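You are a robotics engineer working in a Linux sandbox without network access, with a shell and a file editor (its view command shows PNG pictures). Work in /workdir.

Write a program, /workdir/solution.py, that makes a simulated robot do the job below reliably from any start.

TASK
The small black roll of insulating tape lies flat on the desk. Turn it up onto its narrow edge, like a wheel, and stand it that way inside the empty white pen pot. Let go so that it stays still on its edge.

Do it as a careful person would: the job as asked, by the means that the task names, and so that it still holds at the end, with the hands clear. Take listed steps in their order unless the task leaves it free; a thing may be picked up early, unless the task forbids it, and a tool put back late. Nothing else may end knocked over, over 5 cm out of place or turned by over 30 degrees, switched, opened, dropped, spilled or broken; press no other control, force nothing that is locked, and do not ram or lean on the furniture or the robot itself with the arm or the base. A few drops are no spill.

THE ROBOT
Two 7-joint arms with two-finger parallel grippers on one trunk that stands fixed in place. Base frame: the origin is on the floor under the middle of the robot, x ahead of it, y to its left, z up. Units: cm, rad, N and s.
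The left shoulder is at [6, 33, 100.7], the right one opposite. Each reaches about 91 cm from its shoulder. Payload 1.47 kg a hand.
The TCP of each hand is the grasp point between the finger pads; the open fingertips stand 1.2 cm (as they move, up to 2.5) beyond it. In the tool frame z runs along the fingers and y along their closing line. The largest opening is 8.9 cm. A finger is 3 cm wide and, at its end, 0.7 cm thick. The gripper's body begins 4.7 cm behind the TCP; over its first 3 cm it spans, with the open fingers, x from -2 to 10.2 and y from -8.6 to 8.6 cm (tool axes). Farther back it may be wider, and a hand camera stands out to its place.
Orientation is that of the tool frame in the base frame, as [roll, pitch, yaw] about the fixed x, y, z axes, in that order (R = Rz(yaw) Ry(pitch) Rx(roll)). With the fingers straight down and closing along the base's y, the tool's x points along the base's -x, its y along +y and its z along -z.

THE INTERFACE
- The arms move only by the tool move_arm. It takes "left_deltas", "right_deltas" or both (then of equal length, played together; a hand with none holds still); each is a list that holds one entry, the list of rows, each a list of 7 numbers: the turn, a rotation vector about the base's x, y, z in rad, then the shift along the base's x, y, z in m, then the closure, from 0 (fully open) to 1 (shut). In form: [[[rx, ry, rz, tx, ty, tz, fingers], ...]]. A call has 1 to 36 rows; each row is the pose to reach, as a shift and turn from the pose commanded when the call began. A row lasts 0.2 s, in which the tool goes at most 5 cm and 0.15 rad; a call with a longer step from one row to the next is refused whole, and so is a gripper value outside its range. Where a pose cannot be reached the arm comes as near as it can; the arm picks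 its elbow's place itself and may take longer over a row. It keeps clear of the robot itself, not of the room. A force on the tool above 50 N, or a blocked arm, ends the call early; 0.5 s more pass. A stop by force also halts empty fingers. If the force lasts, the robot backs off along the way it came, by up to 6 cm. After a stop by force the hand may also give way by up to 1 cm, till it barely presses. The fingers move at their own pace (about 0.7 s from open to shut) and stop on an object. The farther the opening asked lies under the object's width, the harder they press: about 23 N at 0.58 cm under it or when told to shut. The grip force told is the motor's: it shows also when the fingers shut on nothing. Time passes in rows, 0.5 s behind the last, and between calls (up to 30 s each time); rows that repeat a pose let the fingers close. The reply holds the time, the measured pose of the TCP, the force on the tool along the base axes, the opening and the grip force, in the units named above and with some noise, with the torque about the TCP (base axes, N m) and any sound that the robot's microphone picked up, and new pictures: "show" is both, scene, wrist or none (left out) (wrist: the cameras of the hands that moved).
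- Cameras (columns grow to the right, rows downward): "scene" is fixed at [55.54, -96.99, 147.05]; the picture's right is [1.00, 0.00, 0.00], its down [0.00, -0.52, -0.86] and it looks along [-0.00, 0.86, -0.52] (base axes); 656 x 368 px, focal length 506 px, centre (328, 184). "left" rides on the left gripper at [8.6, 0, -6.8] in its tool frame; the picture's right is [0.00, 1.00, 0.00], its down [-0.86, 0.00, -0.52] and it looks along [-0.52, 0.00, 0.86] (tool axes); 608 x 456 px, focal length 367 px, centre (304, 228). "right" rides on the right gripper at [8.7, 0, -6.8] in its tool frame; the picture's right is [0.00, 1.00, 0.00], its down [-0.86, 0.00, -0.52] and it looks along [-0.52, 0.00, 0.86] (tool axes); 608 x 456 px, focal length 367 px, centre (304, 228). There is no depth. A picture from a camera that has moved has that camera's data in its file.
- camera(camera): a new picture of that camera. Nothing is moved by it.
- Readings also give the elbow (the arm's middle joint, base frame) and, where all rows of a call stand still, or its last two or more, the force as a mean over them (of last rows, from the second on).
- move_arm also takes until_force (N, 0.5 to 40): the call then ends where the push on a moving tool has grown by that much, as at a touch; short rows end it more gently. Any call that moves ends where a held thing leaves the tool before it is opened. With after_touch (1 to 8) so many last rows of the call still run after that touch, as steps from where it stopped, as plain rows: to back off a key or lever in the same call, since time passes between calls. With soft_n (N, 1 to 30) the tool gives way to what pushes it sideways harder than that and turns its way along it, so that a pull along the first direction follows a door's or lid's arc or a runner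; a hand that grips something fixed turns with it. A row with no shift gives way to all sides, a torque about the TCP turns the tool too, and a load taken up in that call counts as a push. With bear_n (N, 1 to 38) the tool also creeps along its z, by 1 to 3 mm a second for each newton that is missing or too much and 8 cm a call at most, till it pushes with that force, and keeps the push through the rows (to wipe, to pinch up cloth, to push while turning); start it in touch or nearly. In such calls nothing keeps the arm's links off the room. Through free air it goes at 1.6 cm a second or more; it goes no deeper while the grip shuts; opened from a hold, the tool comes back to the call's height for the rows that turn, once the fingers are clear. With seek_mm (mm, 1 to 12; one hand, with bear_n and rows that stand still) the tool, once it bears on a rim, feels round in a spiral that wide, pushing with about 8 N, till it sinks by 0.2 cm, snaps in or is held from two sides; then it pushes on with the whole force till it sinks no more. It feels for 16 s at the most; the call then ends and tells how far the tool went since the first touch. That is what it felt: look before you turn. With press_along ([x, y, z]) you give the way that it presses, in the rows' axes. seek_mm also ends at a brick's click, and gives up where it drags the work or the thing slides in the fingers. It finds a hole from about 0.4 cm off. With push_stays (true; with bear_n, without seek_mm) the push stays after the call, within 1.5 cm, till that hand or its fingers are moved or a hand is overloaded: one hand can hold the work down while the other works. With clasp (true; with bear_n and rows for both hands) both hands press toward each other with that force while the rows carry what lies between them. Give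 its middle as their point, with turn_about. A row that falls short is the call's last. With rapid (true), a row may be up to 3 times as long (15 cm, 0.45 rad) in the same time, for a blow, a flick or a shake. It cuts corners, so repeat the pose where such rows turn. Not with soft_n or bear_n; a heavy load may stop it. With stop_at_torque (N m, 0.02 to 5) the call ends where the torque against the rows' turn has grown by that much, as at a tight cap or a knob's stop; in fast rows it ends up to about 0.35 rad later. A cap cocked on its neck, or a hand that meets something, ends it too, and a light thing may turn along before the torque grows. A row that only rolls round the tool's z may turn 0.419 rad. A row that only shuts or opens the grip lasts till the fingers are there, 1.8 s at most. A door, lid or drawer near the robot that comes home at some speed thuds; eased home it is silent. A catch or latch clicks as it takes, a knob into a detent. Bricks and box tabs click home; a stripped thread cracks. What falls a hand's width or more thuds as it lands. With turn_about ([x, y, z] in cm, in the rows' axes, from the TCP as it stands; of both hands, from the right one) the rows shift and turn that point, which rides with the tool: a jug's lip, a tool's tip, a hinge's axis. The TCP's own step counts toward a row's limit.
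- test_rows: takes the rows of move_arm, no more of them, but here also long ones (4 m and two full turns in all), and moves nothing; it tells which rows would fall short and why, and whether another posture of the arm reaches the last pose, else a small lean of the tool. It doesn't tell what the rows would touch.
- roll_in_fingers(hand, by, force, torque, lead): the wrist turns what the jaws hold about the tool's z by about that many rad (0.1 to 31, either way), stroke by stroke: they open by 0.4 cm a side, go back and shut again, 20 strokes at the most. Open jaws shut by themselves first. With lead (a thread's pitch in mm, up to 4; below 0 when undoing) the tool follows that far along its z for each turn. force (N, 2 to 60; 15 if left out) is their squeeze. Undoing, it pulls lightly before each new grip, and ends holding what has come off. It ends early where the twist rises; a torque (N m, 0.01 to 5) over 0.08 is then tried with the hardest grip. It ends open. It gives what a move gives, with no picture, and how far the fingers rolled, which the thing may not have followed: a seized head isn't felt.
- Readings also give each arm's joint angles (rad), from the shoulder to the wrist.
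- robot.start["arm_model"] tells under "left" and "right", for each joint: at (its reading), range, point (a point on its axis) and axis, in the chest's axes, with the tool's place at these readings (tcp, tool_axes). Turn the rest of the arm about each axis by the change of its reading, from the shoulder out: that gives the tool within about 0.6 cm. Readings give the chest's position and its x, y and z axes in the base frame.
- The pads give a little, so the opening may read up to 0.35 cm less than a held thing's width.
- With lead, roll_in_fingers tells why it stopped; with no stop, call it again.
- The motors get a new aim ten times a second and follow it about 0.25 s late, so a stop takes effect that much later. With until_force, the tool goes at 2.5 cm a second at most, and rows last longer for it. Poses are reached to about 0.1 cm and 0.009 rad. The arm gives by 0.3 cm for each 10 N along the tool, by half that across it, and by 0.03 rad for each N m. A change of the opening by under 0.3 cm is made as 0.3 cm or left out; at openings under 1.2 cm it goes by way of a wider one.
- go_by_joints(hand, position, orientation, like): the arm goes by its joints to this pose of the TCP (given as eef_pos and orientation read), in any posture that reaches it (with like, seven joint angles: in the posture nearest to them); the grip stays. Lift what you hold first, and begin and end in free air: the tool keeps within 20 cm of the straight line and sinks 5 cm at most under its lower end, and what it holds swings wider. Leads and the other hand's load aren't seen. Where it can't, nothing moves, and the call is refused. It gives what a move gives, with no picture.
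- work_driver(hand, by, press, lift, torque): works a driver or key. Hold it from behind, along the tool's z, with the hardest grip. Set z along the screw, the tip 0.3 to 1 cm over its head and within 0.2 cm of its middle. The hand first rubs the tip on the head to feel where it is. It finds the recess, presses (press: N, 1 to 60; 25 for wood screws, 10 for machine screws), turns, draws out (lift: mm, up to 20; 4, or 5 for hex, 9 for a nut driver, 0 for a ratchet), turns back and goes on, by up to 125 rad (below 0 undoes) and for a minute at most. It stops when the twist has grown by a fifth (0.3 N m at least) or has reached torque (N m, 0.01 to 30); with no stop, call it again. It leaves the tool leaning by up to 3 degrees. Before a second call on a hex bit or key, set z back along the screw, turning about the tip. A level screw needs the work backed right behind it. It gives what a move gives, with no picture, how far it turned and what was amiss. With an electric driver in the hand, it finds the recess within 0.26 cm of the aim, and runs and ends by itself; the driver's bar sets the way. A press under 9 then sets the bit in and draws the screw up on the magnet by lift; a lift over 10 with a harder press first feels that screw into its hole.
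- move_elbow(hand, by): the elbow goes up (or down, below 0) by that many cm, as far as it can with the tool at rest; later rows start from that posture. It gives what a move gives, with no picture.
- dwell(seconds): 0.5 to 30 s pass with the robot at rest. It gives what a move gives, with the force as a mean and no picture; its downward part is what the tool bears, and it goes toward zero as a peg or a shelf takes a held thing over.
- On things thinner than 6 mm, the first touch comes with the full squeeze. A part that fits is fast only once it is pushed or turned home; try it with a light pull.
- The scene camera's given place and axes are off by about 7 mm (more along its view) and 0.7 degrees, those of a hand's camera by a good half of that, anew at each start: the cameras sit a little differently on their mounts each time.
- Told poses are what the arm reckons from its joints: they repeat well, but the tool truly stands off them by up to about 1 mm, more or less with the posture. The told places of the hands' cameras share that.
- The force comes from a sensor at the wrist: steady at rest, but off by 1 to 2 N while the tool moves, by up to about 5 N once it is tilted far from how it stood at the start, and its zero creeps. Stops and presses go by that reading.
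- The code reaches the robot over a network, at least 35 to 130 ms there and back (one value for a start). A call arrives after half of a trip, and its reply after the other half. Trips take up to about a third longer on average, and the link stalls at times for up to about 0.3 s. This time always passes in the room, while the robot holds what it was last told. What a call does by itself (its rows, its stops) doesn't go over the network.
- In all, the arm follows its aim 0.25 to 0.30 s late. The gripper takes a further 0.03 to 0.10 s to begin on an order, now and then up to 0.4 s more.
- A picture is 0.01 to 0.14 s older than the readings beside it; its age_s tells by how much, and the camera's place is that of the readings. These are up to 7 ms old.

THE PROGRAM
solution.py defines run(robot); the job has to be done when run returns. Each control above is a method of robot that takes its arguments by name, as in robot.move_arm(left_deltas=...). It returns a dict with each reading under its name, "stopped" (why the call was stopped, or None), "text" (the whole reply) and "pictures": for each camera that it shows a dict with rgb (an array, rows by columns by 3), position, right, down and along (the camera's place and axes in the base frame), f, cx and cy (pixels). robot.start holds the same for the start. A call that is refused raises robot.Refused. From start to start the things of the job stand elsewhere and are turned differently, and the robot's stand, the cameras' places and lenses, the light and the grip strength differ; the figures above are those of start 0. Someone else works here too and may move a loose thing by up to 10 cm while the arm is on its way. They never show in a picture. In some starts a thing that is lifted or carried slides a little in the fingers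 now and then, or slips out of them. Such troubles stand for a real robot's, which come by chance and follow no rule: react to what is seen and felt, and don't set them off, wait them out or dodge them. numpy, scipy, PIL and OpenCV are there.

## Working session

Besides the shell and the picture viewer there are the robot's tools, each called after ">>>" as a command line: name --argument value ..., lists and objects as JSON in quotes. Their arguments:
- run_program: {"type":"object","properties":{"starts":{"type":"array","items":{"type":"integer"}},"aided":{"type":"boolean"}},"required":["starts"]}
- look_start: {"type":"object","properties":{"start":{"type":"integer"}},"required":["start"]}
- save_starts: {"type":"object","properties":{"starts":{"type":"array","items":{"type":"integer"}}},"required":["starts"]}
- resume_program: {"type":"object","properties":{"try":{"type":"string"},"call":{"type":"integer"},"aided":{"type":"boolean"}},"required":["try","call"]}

Start 0 reads:
time: 0.0
left_eef_pos: [43.25, 16.48, 102.82]
left_orientation: [-3.142, 0.002, 3.141]
left_force: [0.0, 0.0, 0.0]
left_ft_torque: [0.0, 0.0, 0.0]
left_opening: 8.88
left_gripper_force: 0.2
left_joint angles: [0.691, -0.248, -0.244, 2.117, -0.063, 1.265, -2.67]
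left_elbow: [5.11, 35.41, 130.38]
right_eef_pos: [42.93, -17.17, 105.21]
right_orientation: [3.14, 0.002, 3.142]
right_force: [0.0, 0.0, 0.0]
right_ft_torque: [0.0, 0.0, 0.0]
right_opening: 8.88
right_gripper_force: 0.1
right_joint angles: [1.471, -0.454, -0.871, 2.058, -0.347, 1.398, -2.426]
right_elbow: [9.01, -43.22, 128.49]
chest position: [0.0, -0.0, 100.7]
chest axes: [[1.0, -0.0002, 0.0], [0.0002, 1.0, 0.0], [0.0, 0.0, 1.0]]
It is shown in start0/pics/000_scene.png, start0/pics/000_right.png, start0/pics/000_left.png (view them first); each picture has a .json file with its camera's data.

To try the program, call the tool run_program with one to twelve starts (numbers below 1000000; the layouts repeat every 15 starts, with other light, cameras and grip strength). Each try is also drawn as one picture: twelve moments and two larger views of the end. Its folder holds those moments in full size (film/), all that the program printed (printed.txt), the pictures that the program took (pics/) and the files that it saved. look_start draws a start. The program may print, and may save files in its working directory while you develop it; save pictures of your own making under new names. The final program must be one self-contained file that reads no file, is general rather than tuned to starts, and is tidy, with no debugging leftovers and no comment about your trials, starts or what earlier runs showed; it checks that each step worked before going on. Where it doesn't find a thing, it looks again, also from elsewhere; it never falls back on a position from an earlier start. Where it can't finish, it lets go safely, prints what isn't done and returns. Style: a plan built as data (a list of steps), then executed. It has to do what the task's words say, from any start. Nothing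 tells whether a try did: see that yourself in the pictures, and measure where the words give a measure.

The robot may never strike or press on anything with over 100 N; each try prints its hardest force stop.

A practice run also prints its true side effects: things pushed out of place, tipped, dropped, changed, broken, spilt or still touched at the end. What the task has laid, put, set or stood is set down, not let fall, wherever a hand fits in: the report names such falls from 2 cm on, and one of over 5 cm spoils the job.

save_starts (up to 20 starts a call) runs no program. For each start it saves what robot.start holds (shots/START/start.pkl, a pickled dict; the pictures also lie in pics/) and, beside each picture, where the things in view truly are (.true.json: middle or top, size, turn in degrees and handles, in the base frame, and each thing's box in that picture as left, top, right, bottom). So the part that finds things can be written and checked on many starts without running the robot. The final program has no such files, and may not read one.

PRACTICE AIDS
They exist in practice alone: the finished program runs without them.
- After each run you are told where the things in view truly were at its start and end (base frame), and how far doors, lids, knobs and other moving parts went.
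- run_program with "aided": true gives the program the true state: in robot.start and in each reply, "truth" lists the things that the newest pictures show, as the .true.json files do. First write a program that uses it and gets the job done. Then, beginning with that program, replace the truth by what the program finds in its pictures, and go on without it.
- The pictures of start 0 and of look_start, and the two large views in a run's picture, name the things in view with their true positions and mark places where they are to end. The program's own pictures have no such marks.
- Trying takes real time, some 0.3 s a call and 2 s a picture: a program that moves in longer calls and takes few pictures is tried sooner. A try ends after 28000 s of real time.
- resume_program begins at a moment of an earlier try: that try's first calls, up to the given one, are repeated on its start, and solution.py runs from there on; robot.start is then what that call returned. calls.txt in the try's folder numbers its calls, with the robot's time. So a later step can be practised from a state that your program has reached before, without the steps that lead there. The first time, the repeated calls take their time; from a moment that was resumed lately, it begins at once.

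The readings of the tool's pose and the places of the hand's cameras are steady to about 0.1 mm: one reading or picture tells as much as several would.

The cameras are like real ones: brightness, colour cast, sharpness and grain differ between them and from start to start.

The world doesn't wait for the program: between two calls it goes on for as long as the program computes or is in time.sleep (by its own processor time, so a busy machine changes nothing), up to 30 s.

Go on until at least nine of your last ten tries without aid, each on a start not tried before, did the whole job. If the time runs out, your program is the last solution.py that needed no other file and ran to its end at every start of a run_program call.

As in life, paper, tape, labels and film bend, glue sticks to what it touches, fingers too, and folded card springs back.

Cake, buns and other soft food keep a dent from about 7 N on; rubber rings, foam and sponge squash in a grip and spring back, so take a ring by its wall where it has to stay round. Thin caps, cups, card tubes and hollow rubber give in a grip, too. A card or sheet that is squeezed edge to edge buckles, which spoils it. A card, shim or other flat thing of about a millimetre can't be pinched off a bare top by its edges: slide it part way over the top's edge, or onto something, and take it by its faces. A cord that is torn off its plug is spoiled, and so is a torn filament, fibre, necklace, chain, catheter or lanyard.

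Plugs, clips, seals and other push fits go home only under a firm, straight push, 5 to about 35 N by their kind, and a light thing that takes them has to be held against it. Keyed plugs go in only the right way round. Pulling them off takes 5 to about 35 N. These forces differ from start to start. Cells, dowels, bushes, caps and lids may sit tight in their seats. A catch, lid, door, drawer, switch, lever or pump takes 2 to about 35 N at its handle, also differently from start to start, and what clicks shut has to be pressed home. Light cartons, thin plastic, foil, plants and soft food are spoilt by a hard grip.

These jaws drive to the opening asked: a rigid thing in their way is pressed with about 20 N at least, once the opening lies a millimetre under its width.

View /workdir/start0/pics/000_scene.png

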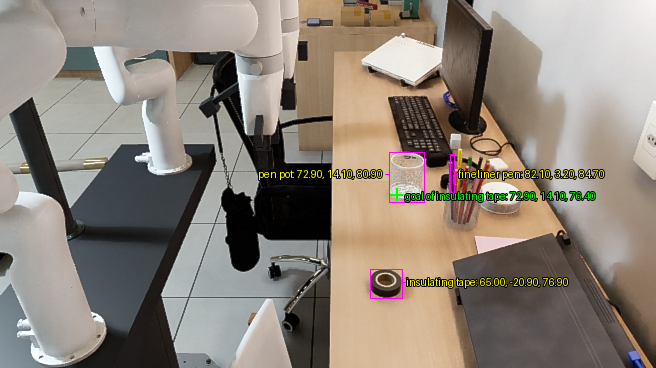

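View /workdir/start0/pics/000_right.png

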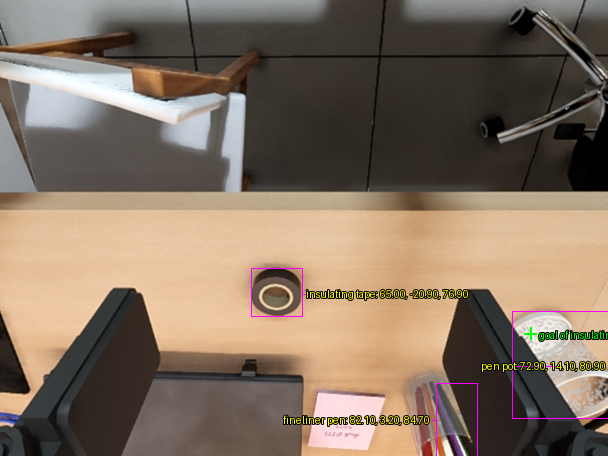

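View /workdir/start0/pics/000_left.png

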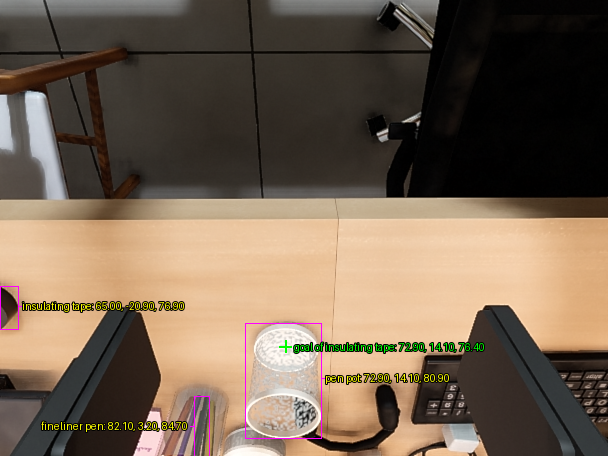

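```bash
cd /workdir; ls -laR . | head -50; for f in start0/pics/*.json; do echo $f; cat $f; echo; done; nproc; python -V
```

```text
.:
total 16
drwxr-xr-x  4 agent agent 4096 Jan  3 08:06 .
drwxr-xr-x 22 root  root  4096 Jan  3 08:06 ..
drwxr-xr-x  2 agent agent 4096 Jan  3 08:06 pics
drwxr-xr-x  3 agent agent 4096 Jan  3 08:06 start0

./pics:
total 8
drwxr-xr-x 2 agent agent 4096 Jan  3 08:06 .
drwxr-xr-x 4 agent agent 4096 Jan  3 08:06 ..

./start0:
total 12
drwxr-xr-x 3 agent agent 4096 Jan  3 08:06 .
drwxr-xr-x 4 agent agent 4096 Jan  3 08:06 ..
drwxr-xr-x 2 agent agent 4096 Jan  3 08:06 pics

./start0/pics:
total 956
drwxr-xr-x 2 agent agent   4096 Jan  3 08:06 .
drwxr-xr-x 3 agent agent   4096 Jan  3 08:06 ..
-rw-r--r-- 1 agent agent    194 Jan  1  1970 000_left.json
-rw-r--r-- 1 agent agent 304859 Jan  1  1970 000_left.png
-rw-r--r-- 1 agent agent    194 Jan  1  1970 000_right.json
-rw-r--r-- 1 agent agent 328582 Jan  1  1970 000_right.png
-rw-r--r-- 1 agent agent    193 Jan  1  1970 000_scene.json
-rw-r--r-- 1 agent agent 316019 Jan  1  1970 000_scene.png
start0/pics/000_left.json
{"position": [34.67, 16.47, 109.58], "right": [-0.0001, 1.0, -0.0017], "down": [0.8558, 0.001, 0.5172], "along": [0.5172, -0.0014, -0.8558], "f": 366.6, "cx": 304.0, "cy": 228.0, "age_s": 0.108}
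start0/pics/000_right.json
{"position": [34.19, -17.36, 111.97], "right": [-0.0013, 1.0, 0.0005], "down": [0.8556, 0.0008, 0.5176], "along": [0.5176, 0.0011, -0.8556], "f": 366.6, "cx": 304.0, "cy": 228.0, "age_s": 0.119}
start0/pics/000_scene.json
{"position": [55.54, -96.99, 147.05], "right": [1.0, 0.0044, 0.0], "down": [0.0023, -0.5182, -0.8553], "along": [-0.0037, 0.8553, -0.5182], "f": 505.5, "cx": 328.0, "cy": 184.0, "age_s": 0.096}
2
Python 3.13.15
```

>>> save_starts --starts '[0,1,2,3,4,5,6,7,8,9,10,11,12,13,14]'

```text
shots/0: start.pkl, pics/000_scene.true.json, pics/000_right.true.json, pics/000_left.true.json
shots/1: start.pkl, pics/000_scene.true.json, pics/000_right.true.json, pics/000_left.true.json
shots/2: start.pkl, pics/000_scene.true.json, pics/000_right.true.json, pics/000_left.true.json
shots/3: start.pkl, pics/000_scene.true.json, pics/000_right.true.json, pics/000_left.true.json
shots/4: start.pkl, pics/000_scene.true.json, pics/000_right.true.json, pics/000_left.true.json
shots/5: start.pkl, pics/000_scene.true.json, pics/000_right.true.json, pics/000_left.true.json
shots/6: start.pkl, pics/000_scene.true.json, pics/000_right.true.json, pics/000_left.true.json
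shots/7: start.pkl, pics/000_scene.true.json, pics/000_right.true.json, pics/000_left.true.json
shots/8: start.pkl, pics/000_scene.true.json, pics/000_right.true.json, pics/000_left.true.json
shots/9: start.pkl, pics/000_scene.true.json, pics/000_right.true.json, pics/000_left.true.json
shots/10: start.pkl, pics/000_scene.true.json, pics/000_right.true.json, pics/000_left.true.json
shots/11: start.pkl, pics/000_scene.true.json, pics/000_right.true.json, pics/000_left.true.json
shots/12: start.pkl, pics/000_scene.true.json, pics/000_right.true.json, pics/000_left.true.json
shots/13: start.pkl, pics/000_scene.true.json, pics/000_right.true.json, pics/000_left.true.json
shots/14: start.pkl, pics/000_scene.true.json, pics/000_right.true.json, pics/000_left.true.json
```

```bash
cd /workdir; ls shots/0/pics; cat shots/0/pics/000_scene.true.json; echo; python -c "
import pickle
s=pickle.load(open('shots/0/start.pkl','rb'))
for k,v in s.items():
    if k=='pictures':
        for c,p in v.items(): print(c,{a:(b if a!='rgb' else b.shape) for a,b in p.items()})
    else: print(k,':',v)
"
```

```text
000_left.json
000_left.png
000_left.true.json
000_right.json
000_right.png
000_right.true.json
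000_scene.json
000_scene.png
000_scene.true.json
{"time_s": 0.0, "things": [{"name": "insulating tape", "centre": [65.0, -20.9, 76.9], "size": [6.2, 6.2, 1.9], "yaw": 104.0, "tilt": 0, "foot_top_z": [76.0, 77.9], "box": [370, 269, 402, 298]}, {"name": "pen pot", "top": [72.9, 14.1, 76.4], "size": [5.5, 5.5], "yaw": 39.0}, {"name": "pen pot", "centre": [72.9, 14.1, 80.9], "size": [8.0, 8.0, 9.8], "yaw": 39.0, "tilt": 0, "foot_top_z": [76.0, 85.8], "box": [389, 152, 424, 202]}, {"name": "fineliner pen", "centre": [82.1, 3.2, 84.7], "size": [0.9, 0.7, 16.2], "yaw": 143.0, "tilt": 9, "foot_top_z": [76.6, 92.7], "box": [450, 154, 454, 196]}]}
stopped : None
text : time: 0.0
left_eef_pos: [43.25, 16.48, 102.82]
left_orientation: [-3.142, 0.002, 3.141]
left_force: [0.0, 0.0, 0.0]
left_ft_torque: [0.0, 0.0, 0.0]
left_opening: 8.88
left_gripper_force: 0.2
left_joint angles: [0.691, -0.248, -0.244, 2.117, -0.063, 1.265, -2.67]
left_elbow: [5.11, 35.41, 130.38]
right_eef_pos: [42.93, -17.17, 105.21]
right_orientation: [3.14, 0.002, 3.142]
right_force: [0.0, 0.0, 0.0]
right_ft_torque: [0.0, 0.0, 0.0]
right_opening: 8.88
right_gripper_force: 0.1
right_joint angles: [1.471, -0.454, -0.871, 2.058, -0.347, 1.398, -2.426]
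right_elbow: [9.01, -43.22, 128.49]
chest position: [0.0, -0.0, 100.7]
chest axes: [[1.0, -0.0002, 0.0], [0.0002, 1.0, 0.0], [0.0, 0.0, 1.0]]
time : 0.0
left_eef_pos : [43.25, 16.48, 102.82]
left_orientation : [-3.142, 0.002, 3.141]
left_force : [0.0, 0.0, 0.0]
left_ft_torque : [0.0, 0.0, 0.0]
left_opening : 8.88
left_gripper_force : 0.2
left_joint angles : [0.691, -0.248, -0.244, 2.117, -0.063, 1.265, -2.67]
left_elbow : [5.11, 35.41, 130.38]
right_eef_pos : [42.93, -17.17, 105.21]
right_orientation : [3.14, 0.002, 3.142]
right_force : [0.0, 0.0, 0.0]
right_ft_torque : [0.0, 0.0, 0.0]
right_opening : 8.88
right_gripper_force : 0.1
right_joint angles : [1.471, -0.454, -0.871, 2.058, -0.347, 1.398, -2.426]
right_elbow : [9.01, -43.22, 128.49]
chest position : [0.0, -0.0, 100.7]
chest axes : [[1.0, -0.0002, 0.0], [0.0002, 1.0, 0.0], [0.0, 0.0, 1.0]]
scene {'position': array([ 55.54, -96.99, 147.05]), 'right': array([1.    , 0.0044, 0.    ]), 'down': array([ 0.0023, -0.5182, -0.8553]), 'along': array([-0.0037,  0.8553, -0.5182]), 'f': 505.5, 'cx': 328.0, 'cy': 184.0, 'age_s': 0.096, 'rgb': (368, 656, 3)}
right {'position': array([ 34.19, -17.36, 111.97]), 'right': array([-1.3e-03,  1.0e+00,  5.0e-04]), 'down': array([8.556e-01, 8.000e-04, 5.176e-01]), 'along': array([ 0.5176,  0.0011, -0.8556]), 'f': 366.6, 'cx': 304.0, 'cy': 228.0, 'age_s': 0.119, 'rgb': (456, 608, 3)}
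left {'position': array([ 34.67,  16.47, 109.58]), 'right': array([-1.0e-04,  1.0e+00, -1.7e-03]), 'down': array([0.8558, 0.001 , 0.5172]), 'along': array([ 0.5172, -0.0014, -0.8558]), 'f': 366.6, 'cx': 304.0, 'cy': 228.0, 'age_s': 0.108, 'rgb': (456, 608, 3)}
arm_model : {'left': {'at': [0.69028, -0.24853, -0.24487, 2.11656, -0.06266, 1.26571, -2.67035], 'range': [[-3.05433, 3.05433], [-2.02458, 2.05949], [-3.05433, 3.05433], [-0.05236, 3.15905], [-3.05433, 3.05433], [-1.65806, 3.10669], [-3.05433, 3.05433]], 'point': [[6.0, 33.0, 0.0], [6.0, 33.0, 0.0], [0.44, 37.59, 28.4], [5.06, 35.43, 29.65], [36.46, 19.96, 26.78], [36.46, 19.96, 26.78], [43.24, 16.51, 17.09]], 'axis': [[0.0, 0.0, -1.0], [0.6368, 0.771, 0.0], [0.1896, -0.1566, -0.9693], [0.4366, 0.8977, -0.0596], [-0.8501, 0.4333, 0.2992], [0.4542, 0.8909, 0.0001], [-0.0011, 0.0005, 1.0]], 'slides': [False, False, False, False, False, False, False], 'tcp': [43.26, 16.5, 2.11], 'tool_axes': [[-1.0, 0.0002, -0.0011], [0.0002, 1.0, -0.0005], [0.0011, -0.0005, -1.0]]}, 'right': {'at': [1.47131, -0.45431, -0.87022, 2.05705, -0.3475, 1.39801, -2.42688], 'range': [[-3.05433, 3.05433], [-2.02458, 2.05949], [-3.05433, 3.05433], [-0.05236, 3.15905], [-3.05433, 3.05433], [-1.65806, 3.10669], [-3.05433, 3.05433]], 'point': [[6.0, -33.0, 0.0], [6.0, -33.0, 0.0], [4.72, -45.8, 26.33], [9.02, -43.17, 27.81], [37.16, -22.2, 29.18], [37.16, -22.2, 29.18], [42.91, -17.2, 19.5]], 'axis': [[0.0, 0.0, 1.0], [-0.9951, 0.0993, 0.0], [-0.0436, -0.4367, 0.8985], [-0.5733, 0.7475, 0.3355], [0.7437, 0.6466, -0.1697], [-0.6561, 0.7547, -0.0001], [0.0017, 0.0013, -1.0]], 'slides': [False, False, False, False, False, False, False], 'tcp': [42.93, -17.18, 4.52], 'tool_axes': [[-1.0, -0.0009, -0.0017], [-0.0009, 1.0, 0.0013], [0.0017, 0.0013, -1.0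]]}}
```

```bash
cd /workdir; python -c "
import pickle,json
import numpy as np
from PIL import Image
ims=[]
for i in range(15):
    s=pickle.load(open(f'shots/{i}/start.pkl','rb'))
    print(i,s['left_eef_pos'],s['right_eef_pos'],s['pictures']['scene']['position'],s['pictures']['scene']['along'], s['chest position'])
    for t in json.load(open(f'shots/{i}/pics/000_scene.true.json')): print('   ',t)
    ims.append(s['pictures']['scene']['rgb'])
rows=[np.hstack(ims[i:i+3]) for i in range(0,15,3)]
Image.fromarray(np.vstack(rows)).save('m_scene.png')
"
```

```text
0 [43.25, 16.48, 102.82] [42.93, -17.17, 105.21] [ 55.54 -96.99 147.05] [-0.0037  0.8553 -0.5182] [0.0, -0.0, 100.7]
    time_s
    things
1 [43.2, 16.58, 102.81] [41.31, -20.93, 105.57] [ 71.9  -50.33 144.35] [-0.2856  0.603  -0.7449] [-0.01, 0.02, 100.71]
    time_s
    things
2 [43.55, 15.53, 99.03] [39.32, -24.33, 104.44] [ 95.66  18.47 140.05] [-0.6758 -0.2849 -0.6798] [0.02, -0.0, 100.7]
    time_s
    things
3 [44.74, 11.82, 99.07] [41.84, -19.81, 106.92] [ 63.69 -46.52 152.51] [-0.0733  0.5995 -0.797 ] [-0.02, -0.01, 100.69]
    time_s
    things
4 [41.6, 20.35, 104.58] [43.8, -14.98, 101.0] [ 79.48  44.58 150.29] [-0.3158 -0.513  -0.7982] [-0.02, 0.02, 100.7]
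    time_s
    things
5 [41.09, 21.26, 104.88] [42.04, -19.33, 102.2] [ 75.31  42.24 147.08] [-0.3612 -0.5069 -0.7827] [-0.0, 0.0, 100.72]
    time_s
    things
6 [48.25, 23.02, 99.5] [59.12, -26.54, 99.08] [ 81.46 -60.52 139.62] [-0.196   0.7755 -0.6002] [0.0, 0.01, 100.69]
    time_s
    things
7 [43.22, 16.56, 107.41] [54.79, -34.65, 101.86] [ 95.74 -59.73 141.19] [-0.4976  0.617  -0.6097] [0.02, -0.01, 100.71]
    time_s
    things
8 [38.37, 25.83, 108.43] [44.91, -11.12, 102.65] [ 71.13  61.56 143.24] [-0.2485 -0.6713 -0.6983] [0.0, 0.01, 100.68]
    time_s
    things
9 [41.58, 20.23, 103.04] [47.8, -25.63, 102.12] [ 89.3  -56.16 140.14] [-0.4147  0.6646 -0.6215] [0.0, -0.01, 100.7]
    time_s
    things
10 [56.48, 21.49, 99.14] [42.44, -18.38, 105.41] [100.23 -43.76 135.07] [-0.5458  0.57   -0.6142] [-0.01, -0.0, 100.71]
    time_s
    things
11 [45.12, 21.71, 100.93] [43.82, -14.96, 98.67] [ 54.77  90.79 155.52] [ 0.0014 -0.7985 -0.602 ] [-0.0, -0.01, 100.7]
    time_s
    things
12 [44.76, 11.83, 100.35] [55.85, -31.94, 100.81] [100.77 -55.69 127.27] [-0.5877  0.6354 -0.5009] [-0.01, 0.01, 100.69]
    time_s
    things
13 [42.48, 18.28, 106.93] [44.24, -13.37, 104.01] [ 63.1   50.25 149.12] [-0.0552 -0.6311 -0.7737] [0.02, 0.0, 100.72]
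    time_s
    things
14 [44.88, 11.24, 104.35] [42.71, -17.83, 107.83] [ 93.96  39.35 129.89] [-0.5903 -0.5919 -0.5488] [-0.01, -0.02, 100.71]
    time_s
    things
```

```bash
cd /workdir; python -c "
import pickle,json
import numpy as np
from PIL import Image
L=[];R=[]
for i in range(15):
    s=pickle.load(open(f'shots/{i}/start.pkl','rb'))
    print(i, s['left_orientation'], s['right_orientation'])
    seen={}
    for c in ('scene','left','right'):
        for t in json.load(open(f'shots/{i}/pics/000_{c}.true.json'))['things']:
            k=(t['name'],'top' in t)
            if k not in seen: seen[k]=[t,[]]
            seen[k][1].append(c)
    for t,c in seen.values(): print('   ',{a:b for a,b in t.items() if a!='box'},c)
    L.append(s['pictures']['left']['rgb']);R.append(s['pictures']['right']['rgb'])
    print('  ',[ (p['rgb'].shape,p['f']) for p in s['pictures'].values()])
"
```

```text
0 [-3.142, 0.002, 3.141] [3.14, 0.002, 3.142]
    {'name': 'insulating tape', 'centre': [65.0, -20.9, 76.9], 'size': [6.2, 6.2, 1.9], 'yaw': 104.0, 'tilt': 0, 'foot_top_z': [76.0, 77.9]} ['scene', 'left', 'right']
    {'name': 'pen pot', 'top': [72.9, 14.1, 76.4], 'size': [5.5, 5.5], 'yaw': 39.0} ['scene', 'left', 'right']
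    {'name': 'pen pot', 'centre': [72.9, 14.1, 80.9], 'size': [8.0, 8.0, 9.8], 'yaw': 39.0, 'tilt': 0, 'foot_top_z': [76.0, 85.8]} ['scene', 'left', 'right']
    {'name': 'fineliner pen', 'centre': [82.1, 3.2, 84.7], 'size': [0.9, 0.7, 16.2], 'yaw': 143.0, 'tilt': 9, 'foot_top_z': [76.6, 92.7]} ['scene', 'left', 'right']
   [((368, 656, 3), 505.5), ((456, 608, 3), 366.6), ((456, 608, 3), 366.6)]
1 [-3.141, 0.0, 3.14] [3.141, 0.002, 3.14]
    {'name': 'insulating tape', 'centre': [62.6, -17.7, 76.9], 'size': [6.2, 6.2, 1.9], 'yaw': 38.0, 'tilt': 0, 'foot_top_z': [76.0, 77.9]} ['scene', 'left', 'right']
    {'name': 'pen pot', 'top': [62.5, 11.9, 76.4], 'size': [5.5, 5.5], 'yaw': 70.0} ['scene', 'left', 'right']
    {'name': 'pen pot', 'centre': [62.5, 11.9, 80.9], 'size': [8.0, 8.0, 9.8], 'yaw': 70.0, 'tilt': 0, 'foot_top_z': [76.0, 85.8]} ['scene', 'left', 'right']
   [((368, 656, 3), 426.7), ((456, 608, 3), 366.6), ((456, 608, 3), 366.6)]
2 [3.141, 0.0, 3.14] [3.142, 0.0, 3.142]
    {'name': 'insulating tape', 'centre': [61.7, -11.1, 76.9], 'size': [6.2, 6.2, 1.9], 'yaw': 54.0, 'tilt': 0, 'foot_top_z': [76.0, 77.9]} ['scene', 'left', 'right']
    {'name': 'pen pot', 'top': [58.7, -0.3, 76.4], 'size': [5.5, 5.5], 'yaw': -19.0} ['scene', 'left', 'right']
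    {'name': 'pen pot', 'centre': [58.7, -0.3, 80.9], 'size': [8.0, 8.0, 9.8], 'yaw': -19.0, 'tilt': 0, 'foot_top_z': [76.0, 85.8]} ['scene', 'left', 'right']
    {'name': 'fineliner pen', 'centre': [81.6, 6.4, 84.4], 'size': [0.9, 0.7, 15.6], 'yaw': 179.0, 'tilt': 8, 'foot_top_z': [76.6, 92.2]} ['scene', 'scene', 'scene', 'scene', 'scene', 'left', 'left', 'left', 'left', 'left', 'right', 'right', 'right', 'right', 'right']
   [((368, 656, 3), 505.5), ((456, 608, 3), 366.6), ((456, 608, 3), 366.6)]
3 [3.141, -0.002, -3.141] [3.142, 0.002, 3.141]
    {'name': 'insulating tape', 'centre': [79.4, -1.9, 76.9], 'size': [6.2, 6.2, 1.9], 'yaw': 138.0, 'tilt': 0, 'foot_top_z': [76.0, 77.9]} ['scene', 'left', 'right']
    {'name': 'pen pot', 'top': [64.7, -6.0, 76.4], 'size': [5.5, 5.5], 'yaw': -90.0} ['scene', 'left', 'right']
    {'name': 'pen pot', 'centre': [64.7, -6.0, 80.9], 'size': [8.0, 8.0, 9.8], 'yaw': -90.0, 'tilt': 0, 'foot_top_z': [76.0, 85.8]} ['scene', 'left', 'right']
    {'name': 'fineliner pen', 'centre': [86.6, 11.4, 84.4], 'size': [0.9, 0.7, 15.6], 'yaw': 179.0, 'tilt': 8, 'foot_top_z': [76.6, 92.2]} ['scene', 'scene', 'left', 'left', 'right', 'right']
   [((368, 656, 3), 505.5), ((456, 608, 3), 366.6), ((456, 608, 3), 366.6)]
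4 [3.141, -0.001, -3.14] [3.14, 0.0, 3.14]
    {'name': 'insulating tape', 'centre': [71.8, -6.4, 76.9], 'size': [6.2, 6.2, 1.9], 'yaw': 118.0, 'tilt': 0, 'foot_top_z': [76.0, 77.9]} ['scene', 'left', 'right']
    {'name': 'pen pot', 'top': [63.7, 22.3, 76.4], 'size': [5.5, 5.5], 'yaw': 104.0} ['scene', 'left', 'right']
    {'name': 'pen pot', 'centre': [63.7, 22.3, 80.9], 'size': [8.0, 8.0, 9.8], 'yaw': 104.0, 'tilt': 0, 'foot_top_z': [76.0, 85.8]} ['scene', 'left', 'right']
   [((368, 656, 3), 469.6), ((456, 608, 3), 366.6), ((456, 608, 3), 366.6)]
5 [3.142, 0.0, -3.141] [3.142, 0.002, -3.141]
    {'name': 'insulating tape', 'centre': [59.2, -11.5, 76.9], 'size': [6.2, 6.2, 1.9], 'yaw': 84.0, 'tilt': 0, 'foot_top_z': [76.0, 77.9]} ['scene', 'left', 'right']
    {'name': 'pen pot', 'top': [69.3, 14.6, 76.4], 'size': [5.5, 5.5], 'yaw': -3.0} ['scene', 'left', 'right']
    {'name': 'pen pot', 'centre': [69.3, 14.6, 80.9], 'size': [8.0, 8.0, 9.8], 'yaw': -3.0, 'tilt': 0, 'foot_top_z': [76.0, 85.8]} ['scene', 'left', 'right']
   [((368, 656, 3), 438.0), ((456, 608, 3), 366.6), ((456, 608, 3), 366.6)]
6 [-3.138, 0.0, -3.14] [-3.141, 0.0, -3.141]
    {'name': 'insulating tape', 'centre': [82.8, -3.8, 76.9], 'size': [6.2, 6.2, 1.9], 'yaw': 29.0, 'tilt': 0, 'foot_top_z': [76.0, 77.9]} ['scene', 'left', 'right']
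    {'name': 'pen pot', 'top': [78.0, 13.6, 76.4], 'size': [5.5, 5.5], 'yaw': -157.0} ['scene', 'left', 'right']
    {'name': 'pen pot', 'centre': [78.0, 13.6, 80.9], 'size': [8.0, 8.0, 9.8], 'yaw': -157.0, 'tilt': 0, 'foot_top_z': [76.0, 85.8]} ['scene', 'left', 'right']
    {'name': 'grey laptop lid', 'centre': [97.1, -30.6, 83.5], 'handles': [[88.2, -30.3, 79.7]], 'moves': 'turns', 'axis': [0.03, 1.0, 0.0], 'pivot': [106.1, -30.9, 87.0], 'now': -0.0, 'shut_open': [0.0, 100.0]} ['scene', 'left', 'right']
    {'name': 'grey laptop', 'centre': [98.8, -30.7, 82.7], 'size': [35.5, 22.5, 1.4], 'yaw': -92.0, 'tilt': 23, 'foot_top_z': [77.7, 87.8]} ['scene', 'left', 'right']
    {'name': 'laptop stand', 'centre': [97.8, -30.6, 80.9], 'size': [22.2, 20.8, 9.8], 'yaw': -92.0, 'tilt': 0, 'foot_top_z': [76.0, 85.8]} ['scene', 'left', 'right']
   [((368, 656, 3), 505.5), ((456, 608, 3), 366.6), ((456, 608, 3), 366.6)]
7 [-3.14, 0.0, -3.141] [-3.14, 0.002, 3.14]
    {'name': 'insulating tape', 'centre': [66.1, -0.3, 76.9], 'size': [6.2, 6.2, 1.9], 'yaw': 174.0, 'tilt': 0, 'foot_top_z': [76.0, 77.9]} ['scene', 'left', 'right']
    {'name': 'grey laptop lid', 'centre': [87.1, -35.6, 83.5], 'handles': [[78.2, -35.3, 79.7]], 'moves': 'turns', 'axis': [0.03, 1.0, 0.0], 'pivot': [96.1, -35.9, 87.0], 'now': -0.0, 'shut_open': [0.0, 100.0]} ['scene', 'left', 'right']
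    {'name': 'pen pot', 'centre': [76.7, -10.9, 80.9], 'size': [8.0, 8.0, 9.8], 'yaw': -166.0, 'tilt': 0, 'foot_top_z': [76.0, 85.8]} ['scene', 'left', 'right']
    {'name': 'grey laptop', 'centre': [88.8, -35.7, 82.7], 'size': [35.5, 22.5, 1.4], 'yaw': -92.0, 'tilt': 23, 'foot_top_z': [77.7, 87.8]} ['scene', 'left', 'right']
    {'name': 'laptop stand', 'centre': [87.8, -35.6, 80.9], 'size': [22.2, 20.8, 9.8], 'yaw': -92.0, 'tilt': 0, 'foot_top_z': [76.0, 85.8]} ['scene', 'left', 'right']
   [((368, 656, 3), 471.6), ((456, 608, 3), 366.6), ((456, 608, 3), 366.6)]
8 [-3.14, -0.002, -3.138] [3.142, 0.0, -3.141]
    {'name': 'insulating tape', 'centre': [71.8, 6.3, 76.9], 'size': [6.2, 6.2, 1.9], 'yaw': -130.0, 'tilt': 0, 'foot_top_z': [76.0, 77.9]} ['scene', 'left', 'right']
    {'name': 'pen pot', 'top': [73.3, 18.8, 76.4], 'size': [5.5, 5.5], 'yaw': 148.0} ['scene', 'left', 'right']
   [((368, 656, 3), 497.1), ((456, 608, 3), 366.6), ((456, 608, 3), 366.6)]
9 [3.142, 0.0, 3.14] [3.141, 0.0, -3.142]
    {'name': 'insulating tape', 'centre': [78.9, -5.1, 76.9], 'size': [6.2, 6.2, 1.9], 'yaw': 93.0, 'tilt': 0, 'foot_top_z': [76.0, 77.9]} ['scene', 'left', 'right']
    {'name': 'pen pot', 'top': [75.2, 5.1, 76.4], 'size': [5.5, 5.5], 'yaw': -22.0} ['scene', 'left', 'right']
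    {'name': 'pen pot', 'centre': [75.2, 5.1, 80.9], 'size': [8.0, 8.0, 9.8], 'yaw': -22.0, 'tilt': 0, 'foot_top_z': [76.0, 85.8]} ['scene', 'left', 'right']
   [((368, 656, 3), 505.5), ((456, 608, 3), 366.6), ((456, 608, 3), 366.6)]
10 [3.141, 0.0, -3.14] [3.14, 0.002, -3.141]
    {'name': 'insulating tape', 'centre': [63.9, -10.8, 76.9], 'size': [6.2, 6.2, 1.9], 'yaw': -39.0, 'tilt': 0, 'foot_top_z': [76.0, 77.9]} ['scene', 'left', 'right']
    {'name': 'pen pot', 'top': [77.7, 12.8, 76.4], 'size': [5.5, 5.5], 'yaw': 127.0} ['scene', 'left', 'right']
    {'name': 'pen pot', 'centre': [77.7, 12.8, 80.9], 'size': [8.0, 8.0, 9.8], 'yaw': 127.0, 'tilt': 0, 'foot_top_z': [76.0, 85.8]} ['scene', 'left', 'right']
    {'name': 'fineliner pen', 'centre': [87.1, 13.2, 84.7], 'size': [0.9, 0.7, 16.2], 'yaw': 143.0, 'tilt': 9, 'foot_top_z': [76.6, 92.7]} ['scene', 'scene', 'scene', 'scene', 'scene', 'scene', 'scene', 'scene', 'scene', 'scene', 'left', 'left', 'left', 'left', 'left', 'left', 'left', 'left', 'left', 'left', 'right', 'right', 'right', 'right', 'right', 'right', 'right', 'right', 'right', 'right']
    {'name': 'pen cup', 'centre': [89.5, 11.4, 80.7], 'size': [8.0, 8.0, 9.5], 'yaw': -90.0, 'tilt': 0, 'foot_top_z': [76.0, 85.5]} ['scene', 'left', 'right']
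    {'name': 'headset', 'centre': [93.1, 32.9, 78.1], 'size': [15.9, 13.9, 4.2], 'yaw': -80.0, 'tilt': 0, 'foot_top_z': [76.0, 80.2]} ['scene', 'left', 'right']
    {'name': 'keyboard number pad three key', 'centre': [84.0, 46.3, 77.8], 'handles': [[84.0, 46.3, 78.0]], 'moves': 'slides', 'axis': [0.0, 0.0, -1.0], 'now': -0.0, 'shut_open': [0.0, 0.2]} ['scene', 'left', 'right']
   [((368, 656, 3), 505.5), ((456, 608, 3), 366.6), ((456, 608, 3), 366.6)]
11 [3.136, 0.004, 3.138] [-3.142, 0.0, -3.141]
    {'name': 'insulating tape', 'centre': [73.8, -7.4, 76.9], 'size': [6.2, 6.2, 1.9], 'yaw': 99.0, 'tilt': 0, 'foot_top_z': [76.0, 77.9]} ['scene', 'left', 'right']
    {'name': 'pen pot', 'top': [63.8, 16.6, 76.4], 'size': [5.5, 5.5], 'yaw': 3.0} ['scene', 'left', 'right']
    {'name': 'pen pot', 'centre': [63.8, 16.6, 80.9], 'size': [8.0, 8.0, 9.8], 'yaw': 3.0, 'tilt': 0, 'foot_top_z': [76.0, 85.8]} ['scene', 'left', 'right']
    {'name': 'fineliner pen', 'centre': [82.1, 8.2, 84.7], 'size': [0.9, 0.7, 16.2], 'yaw': 143.0, 'tilt': 9, 'foot_top_z': [76.6, 92.7]} ['scene', 'scene', 'scene', 'scene', 'left', 'left', 'left', 'left', 'right', 'right', 'right', 'right']
   [((368, 656, 3), 505.5), ((456, 608, 3), 366.6), ((456, 608, 3), 366.6)]
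12 [3.141, 0.0, 3.141] [3.14, 0.0, 3.142]
    {'name': 'insulating tape', 'centre': [64.2, -14.2, 76.9], 'size': [6.2, 6.2, 1.9], 'yaw': -62.0, 'tilt': 0, 'foot_top_z': [76.0, 77.9]} ['scene', 'left', 'right']
    {'name': 'pen pot', 'top': [70.9, 6.4, 76.4], 'size': [5.5, 5.5], 'yaw': 9.0} ['scene', 'left', 'right']
    {'name': 'pen pot', 'centre': [70.9, 6.4, 80.9], 'size': [8.0, 8.0, 9.8], 'yaw': 9.0, 'tilt': 0, 'foot_top_z': [76.0, 85.8]} ['scene', 'left', 'right']
    {'name': 'grey laptop lid', 'centre': [92.1, -30.6, 83.5], 'handles': [[83.2, -30.3, 79.7]], 'moves': 'turns', 'axis': [0.03, 1.0, 0.0], 'pivot': [101.1, -30.9, 87.0], 'now': -0.0, 'shut_open': [0.0, 100.0]} ['scene', 'left', 'right']
    {'name': 'grey laptop', 'centre': [93.8, -30.7, 82.7], 'size': [35.5, 22.5, 1.4], 'yaw': -92.0, 'tilt': 23, 'foot_top_z': [77.7, 87.8]} ['scene', 'left', 'right']
    {'name': 'laptop stand', 'centre': [92.8, -30.6, 80.9], 'size': [22.2, 20.8, 9.8], 'yaw': -92.0, 'tilt': 0, 'foot_top_z': [76.0, 85.8]} ['scene', 'left', 'right']
   [((368, 656, 3), 505.5), ((456, 608, 3), 366.6), ((456, 608, 3), 366.6)]
13 [-3.138, 0.0, 3.14] [3.14, -0.002, 3.14]
    {'name': 'insulating tape', 'centre': [79.4, 1.2, 76.9], 'size': [6.2, 6.2, 1.9], 'yaw': -127.0, 'tilt': 0, 'foot_top_z': [76.0, 77.9]} ['scene', 'left', 'right']
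    {'name': 'pen pot', 'top': [67.6, 4.8, 76.4], 'size': [5.5, 5.5], 'yaw': -107.0} ['scene', 'left', 'right']
    {'name': 'pen pot', 'centre': [67.6, 4.8, 80.9], 'size': [8.0, 8.0, 9.8], 'yaw': -107.0, 'tilt': 0, 'foot_top_z': [76.0, 85.8]} ['scene', 'left', 'right']
   [((368, 656, 3), 505.5), ((456, 608, 3), 366.6), ((456, 608, 3), 366.6)]
14 [3.141, 0.0, 3.142] [3.142, 0.0, 3.14]
    {'name': 'insulating tape', 'centre': [63.5, -17.9, 76.9], 'size': [6.2, 6.2, 1.9], 'yaw': -167.0, 'tilt': 0, 'foot_top_z': [76.0, 77.9]} ['scene', 'left', 'right']
    {'name': 'pen pot', 'top': [62.6, 8.5, 76.4], 'size': [5.5, 5.5], 'yaw': -10.0} ['scene', 'left', 'right']
    {'name': 'pen pot', 'centre': [62.6, 8.5, 80.9], 'size': [8.0, 8.0, 9.8], 'yaw': -10.0, 'tilt': 0, 'foot_top_z': [76.0, 85.8]} ['scene', 'left', 'right']
   [((368, 656, 3), 478.9), ((456, 608, 3), 366.6), ((456, 608, 3), 366.6)]
```

View /workdir/m_scene.png

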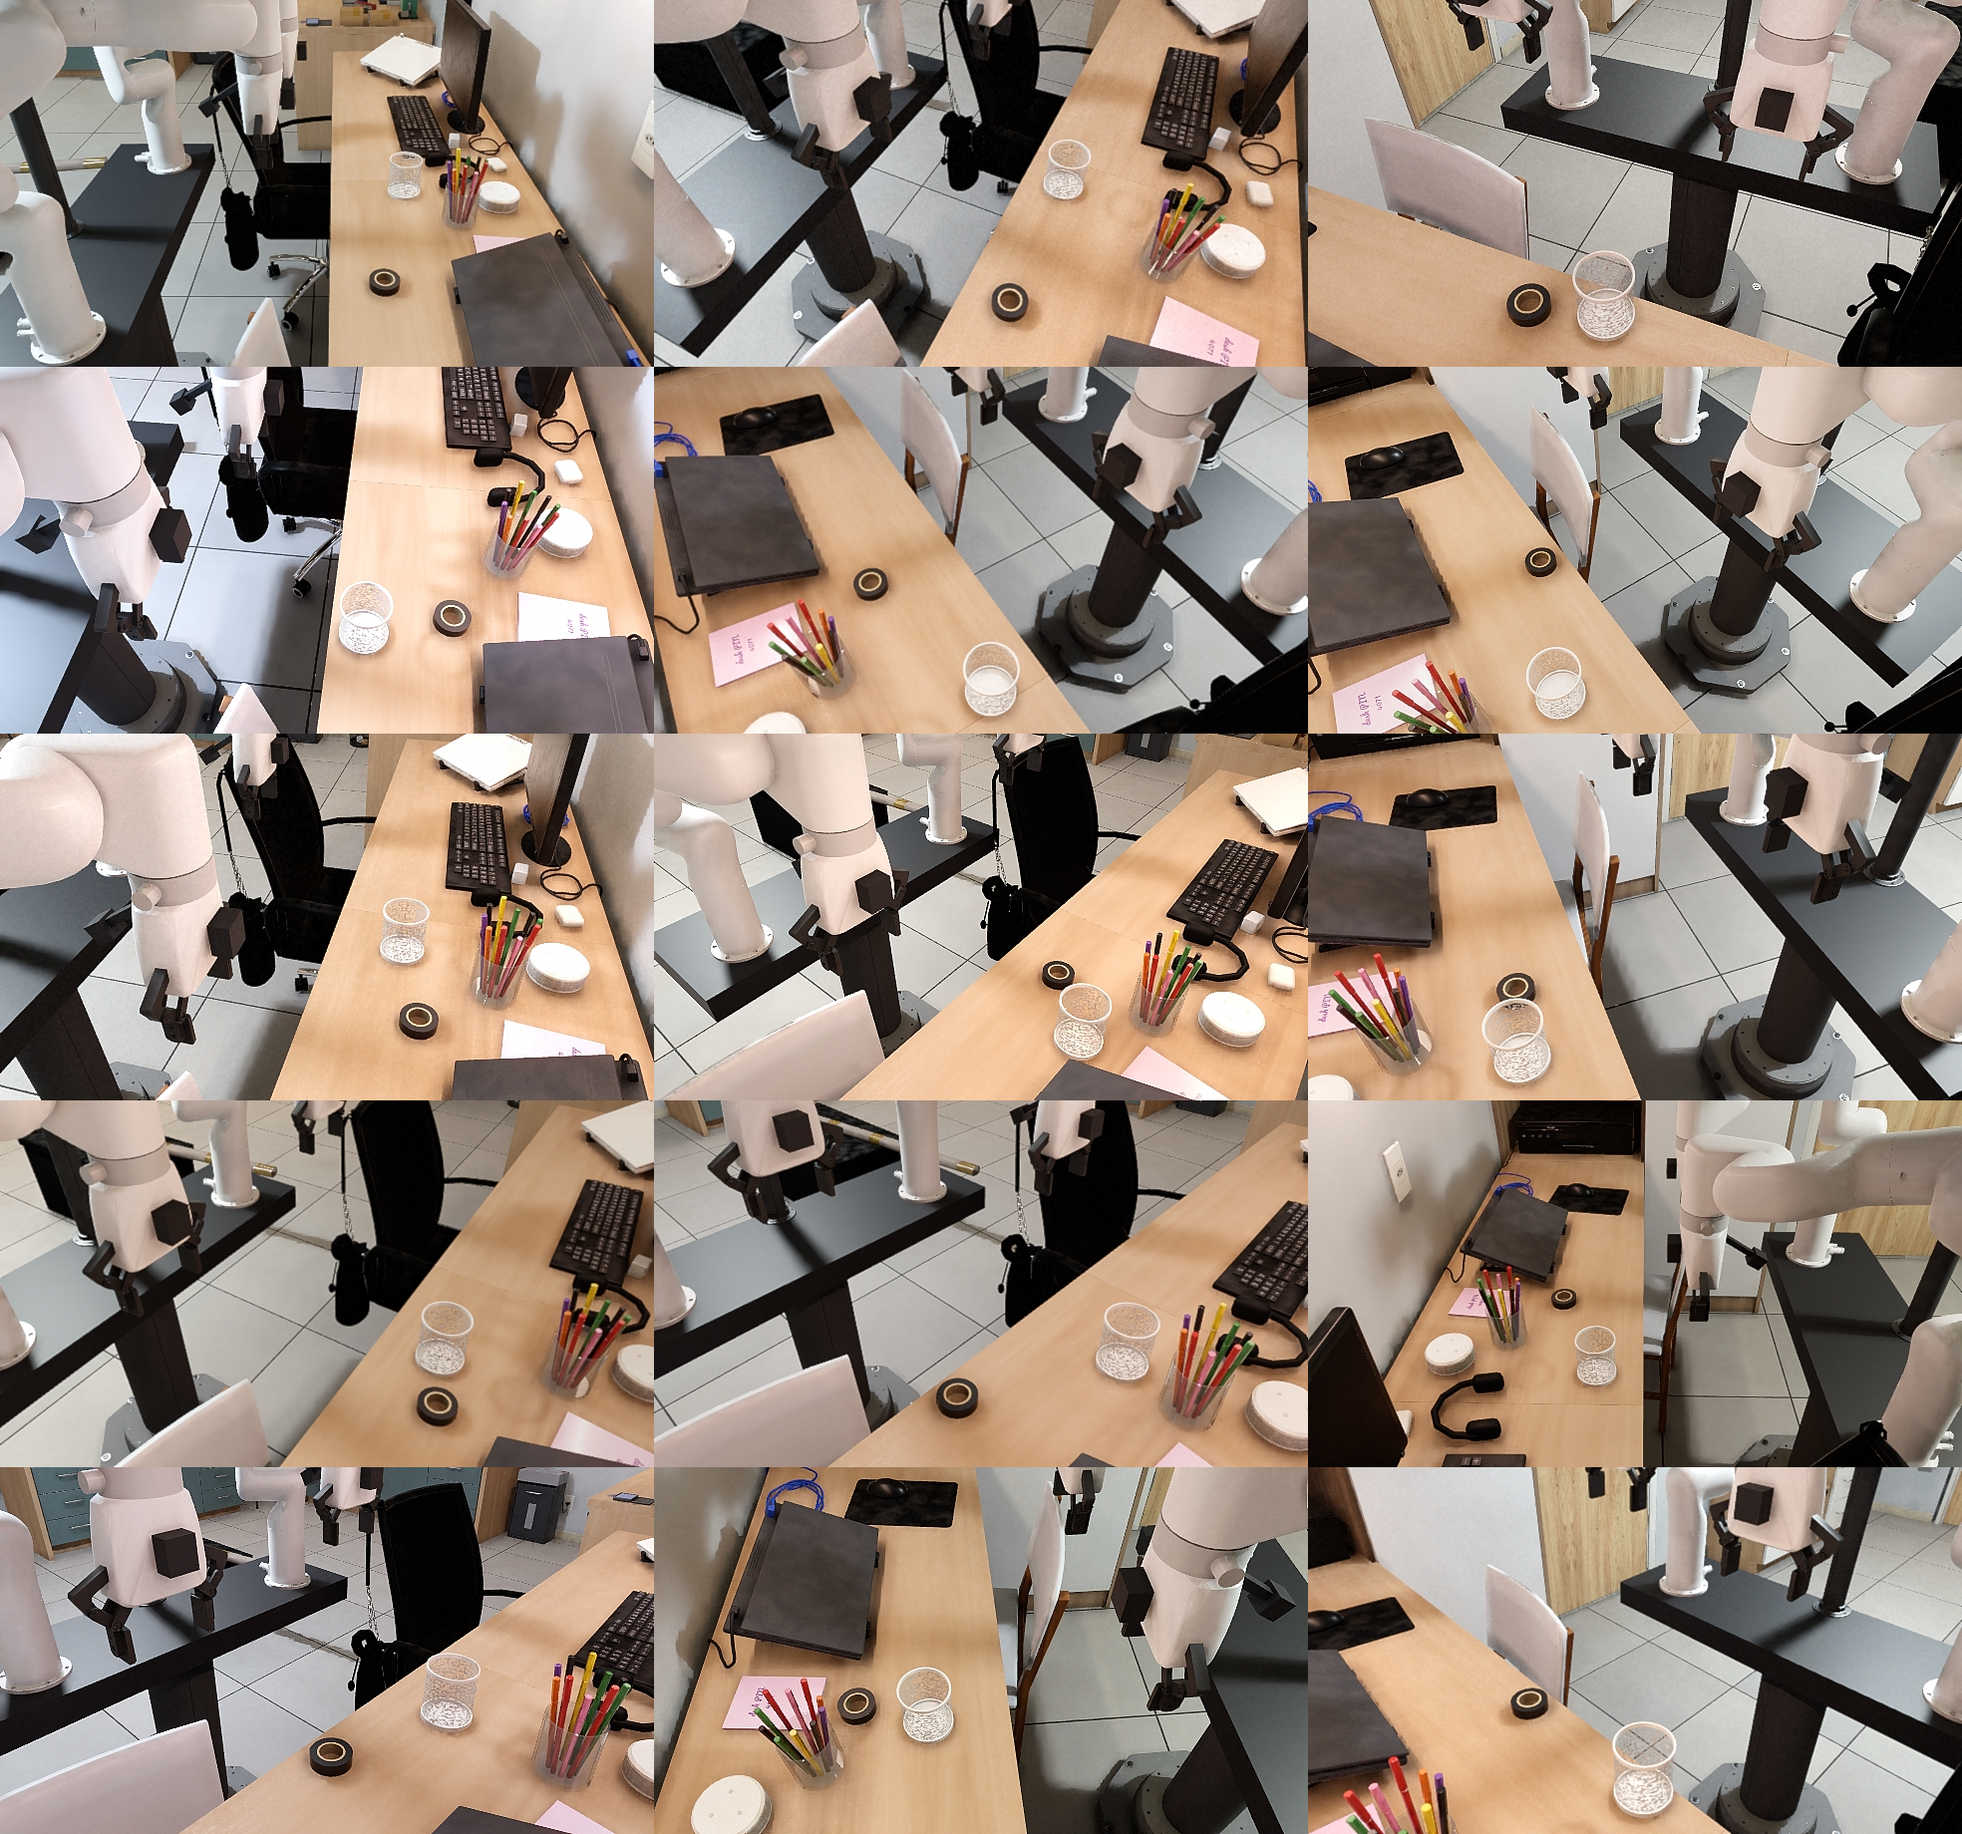

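```bash
cd /workdir; python -c "
import pickle,json
import numpy as np
from PIL import Image
for c in ('left','right'):
    ims=[pickle.load(open(f'shots/{i}/start.pkl','rb'))['pictures'][c]['rgb'][100:] for i in range(15)]
    rows=[np.hstack(ims[i:i+3]) for i in range(0,15,3)]
    Image.fromarray(np.vstack(rows)).save(f'm_{c}.png')
ims=[]
for i,b in ((12,(40,0,300,220)),(2,(360,0,620,220)),(6,(60,100,320,320)),(3,(0,90,260,310))):
    ims.append(np.array(Image.fromarray(pickle.load(open(f'shots/{i}/start.pkl','rb'))['pictures']['scene']['rgb']).crop(b).resize((780,660),Image.LANCZOS)))
Image.fromarray(np.vstack([np.hstack(ims[:2]),np.hstack(ims[2:])])).save('m_grip.png')
"
```

```text
(no output)
```

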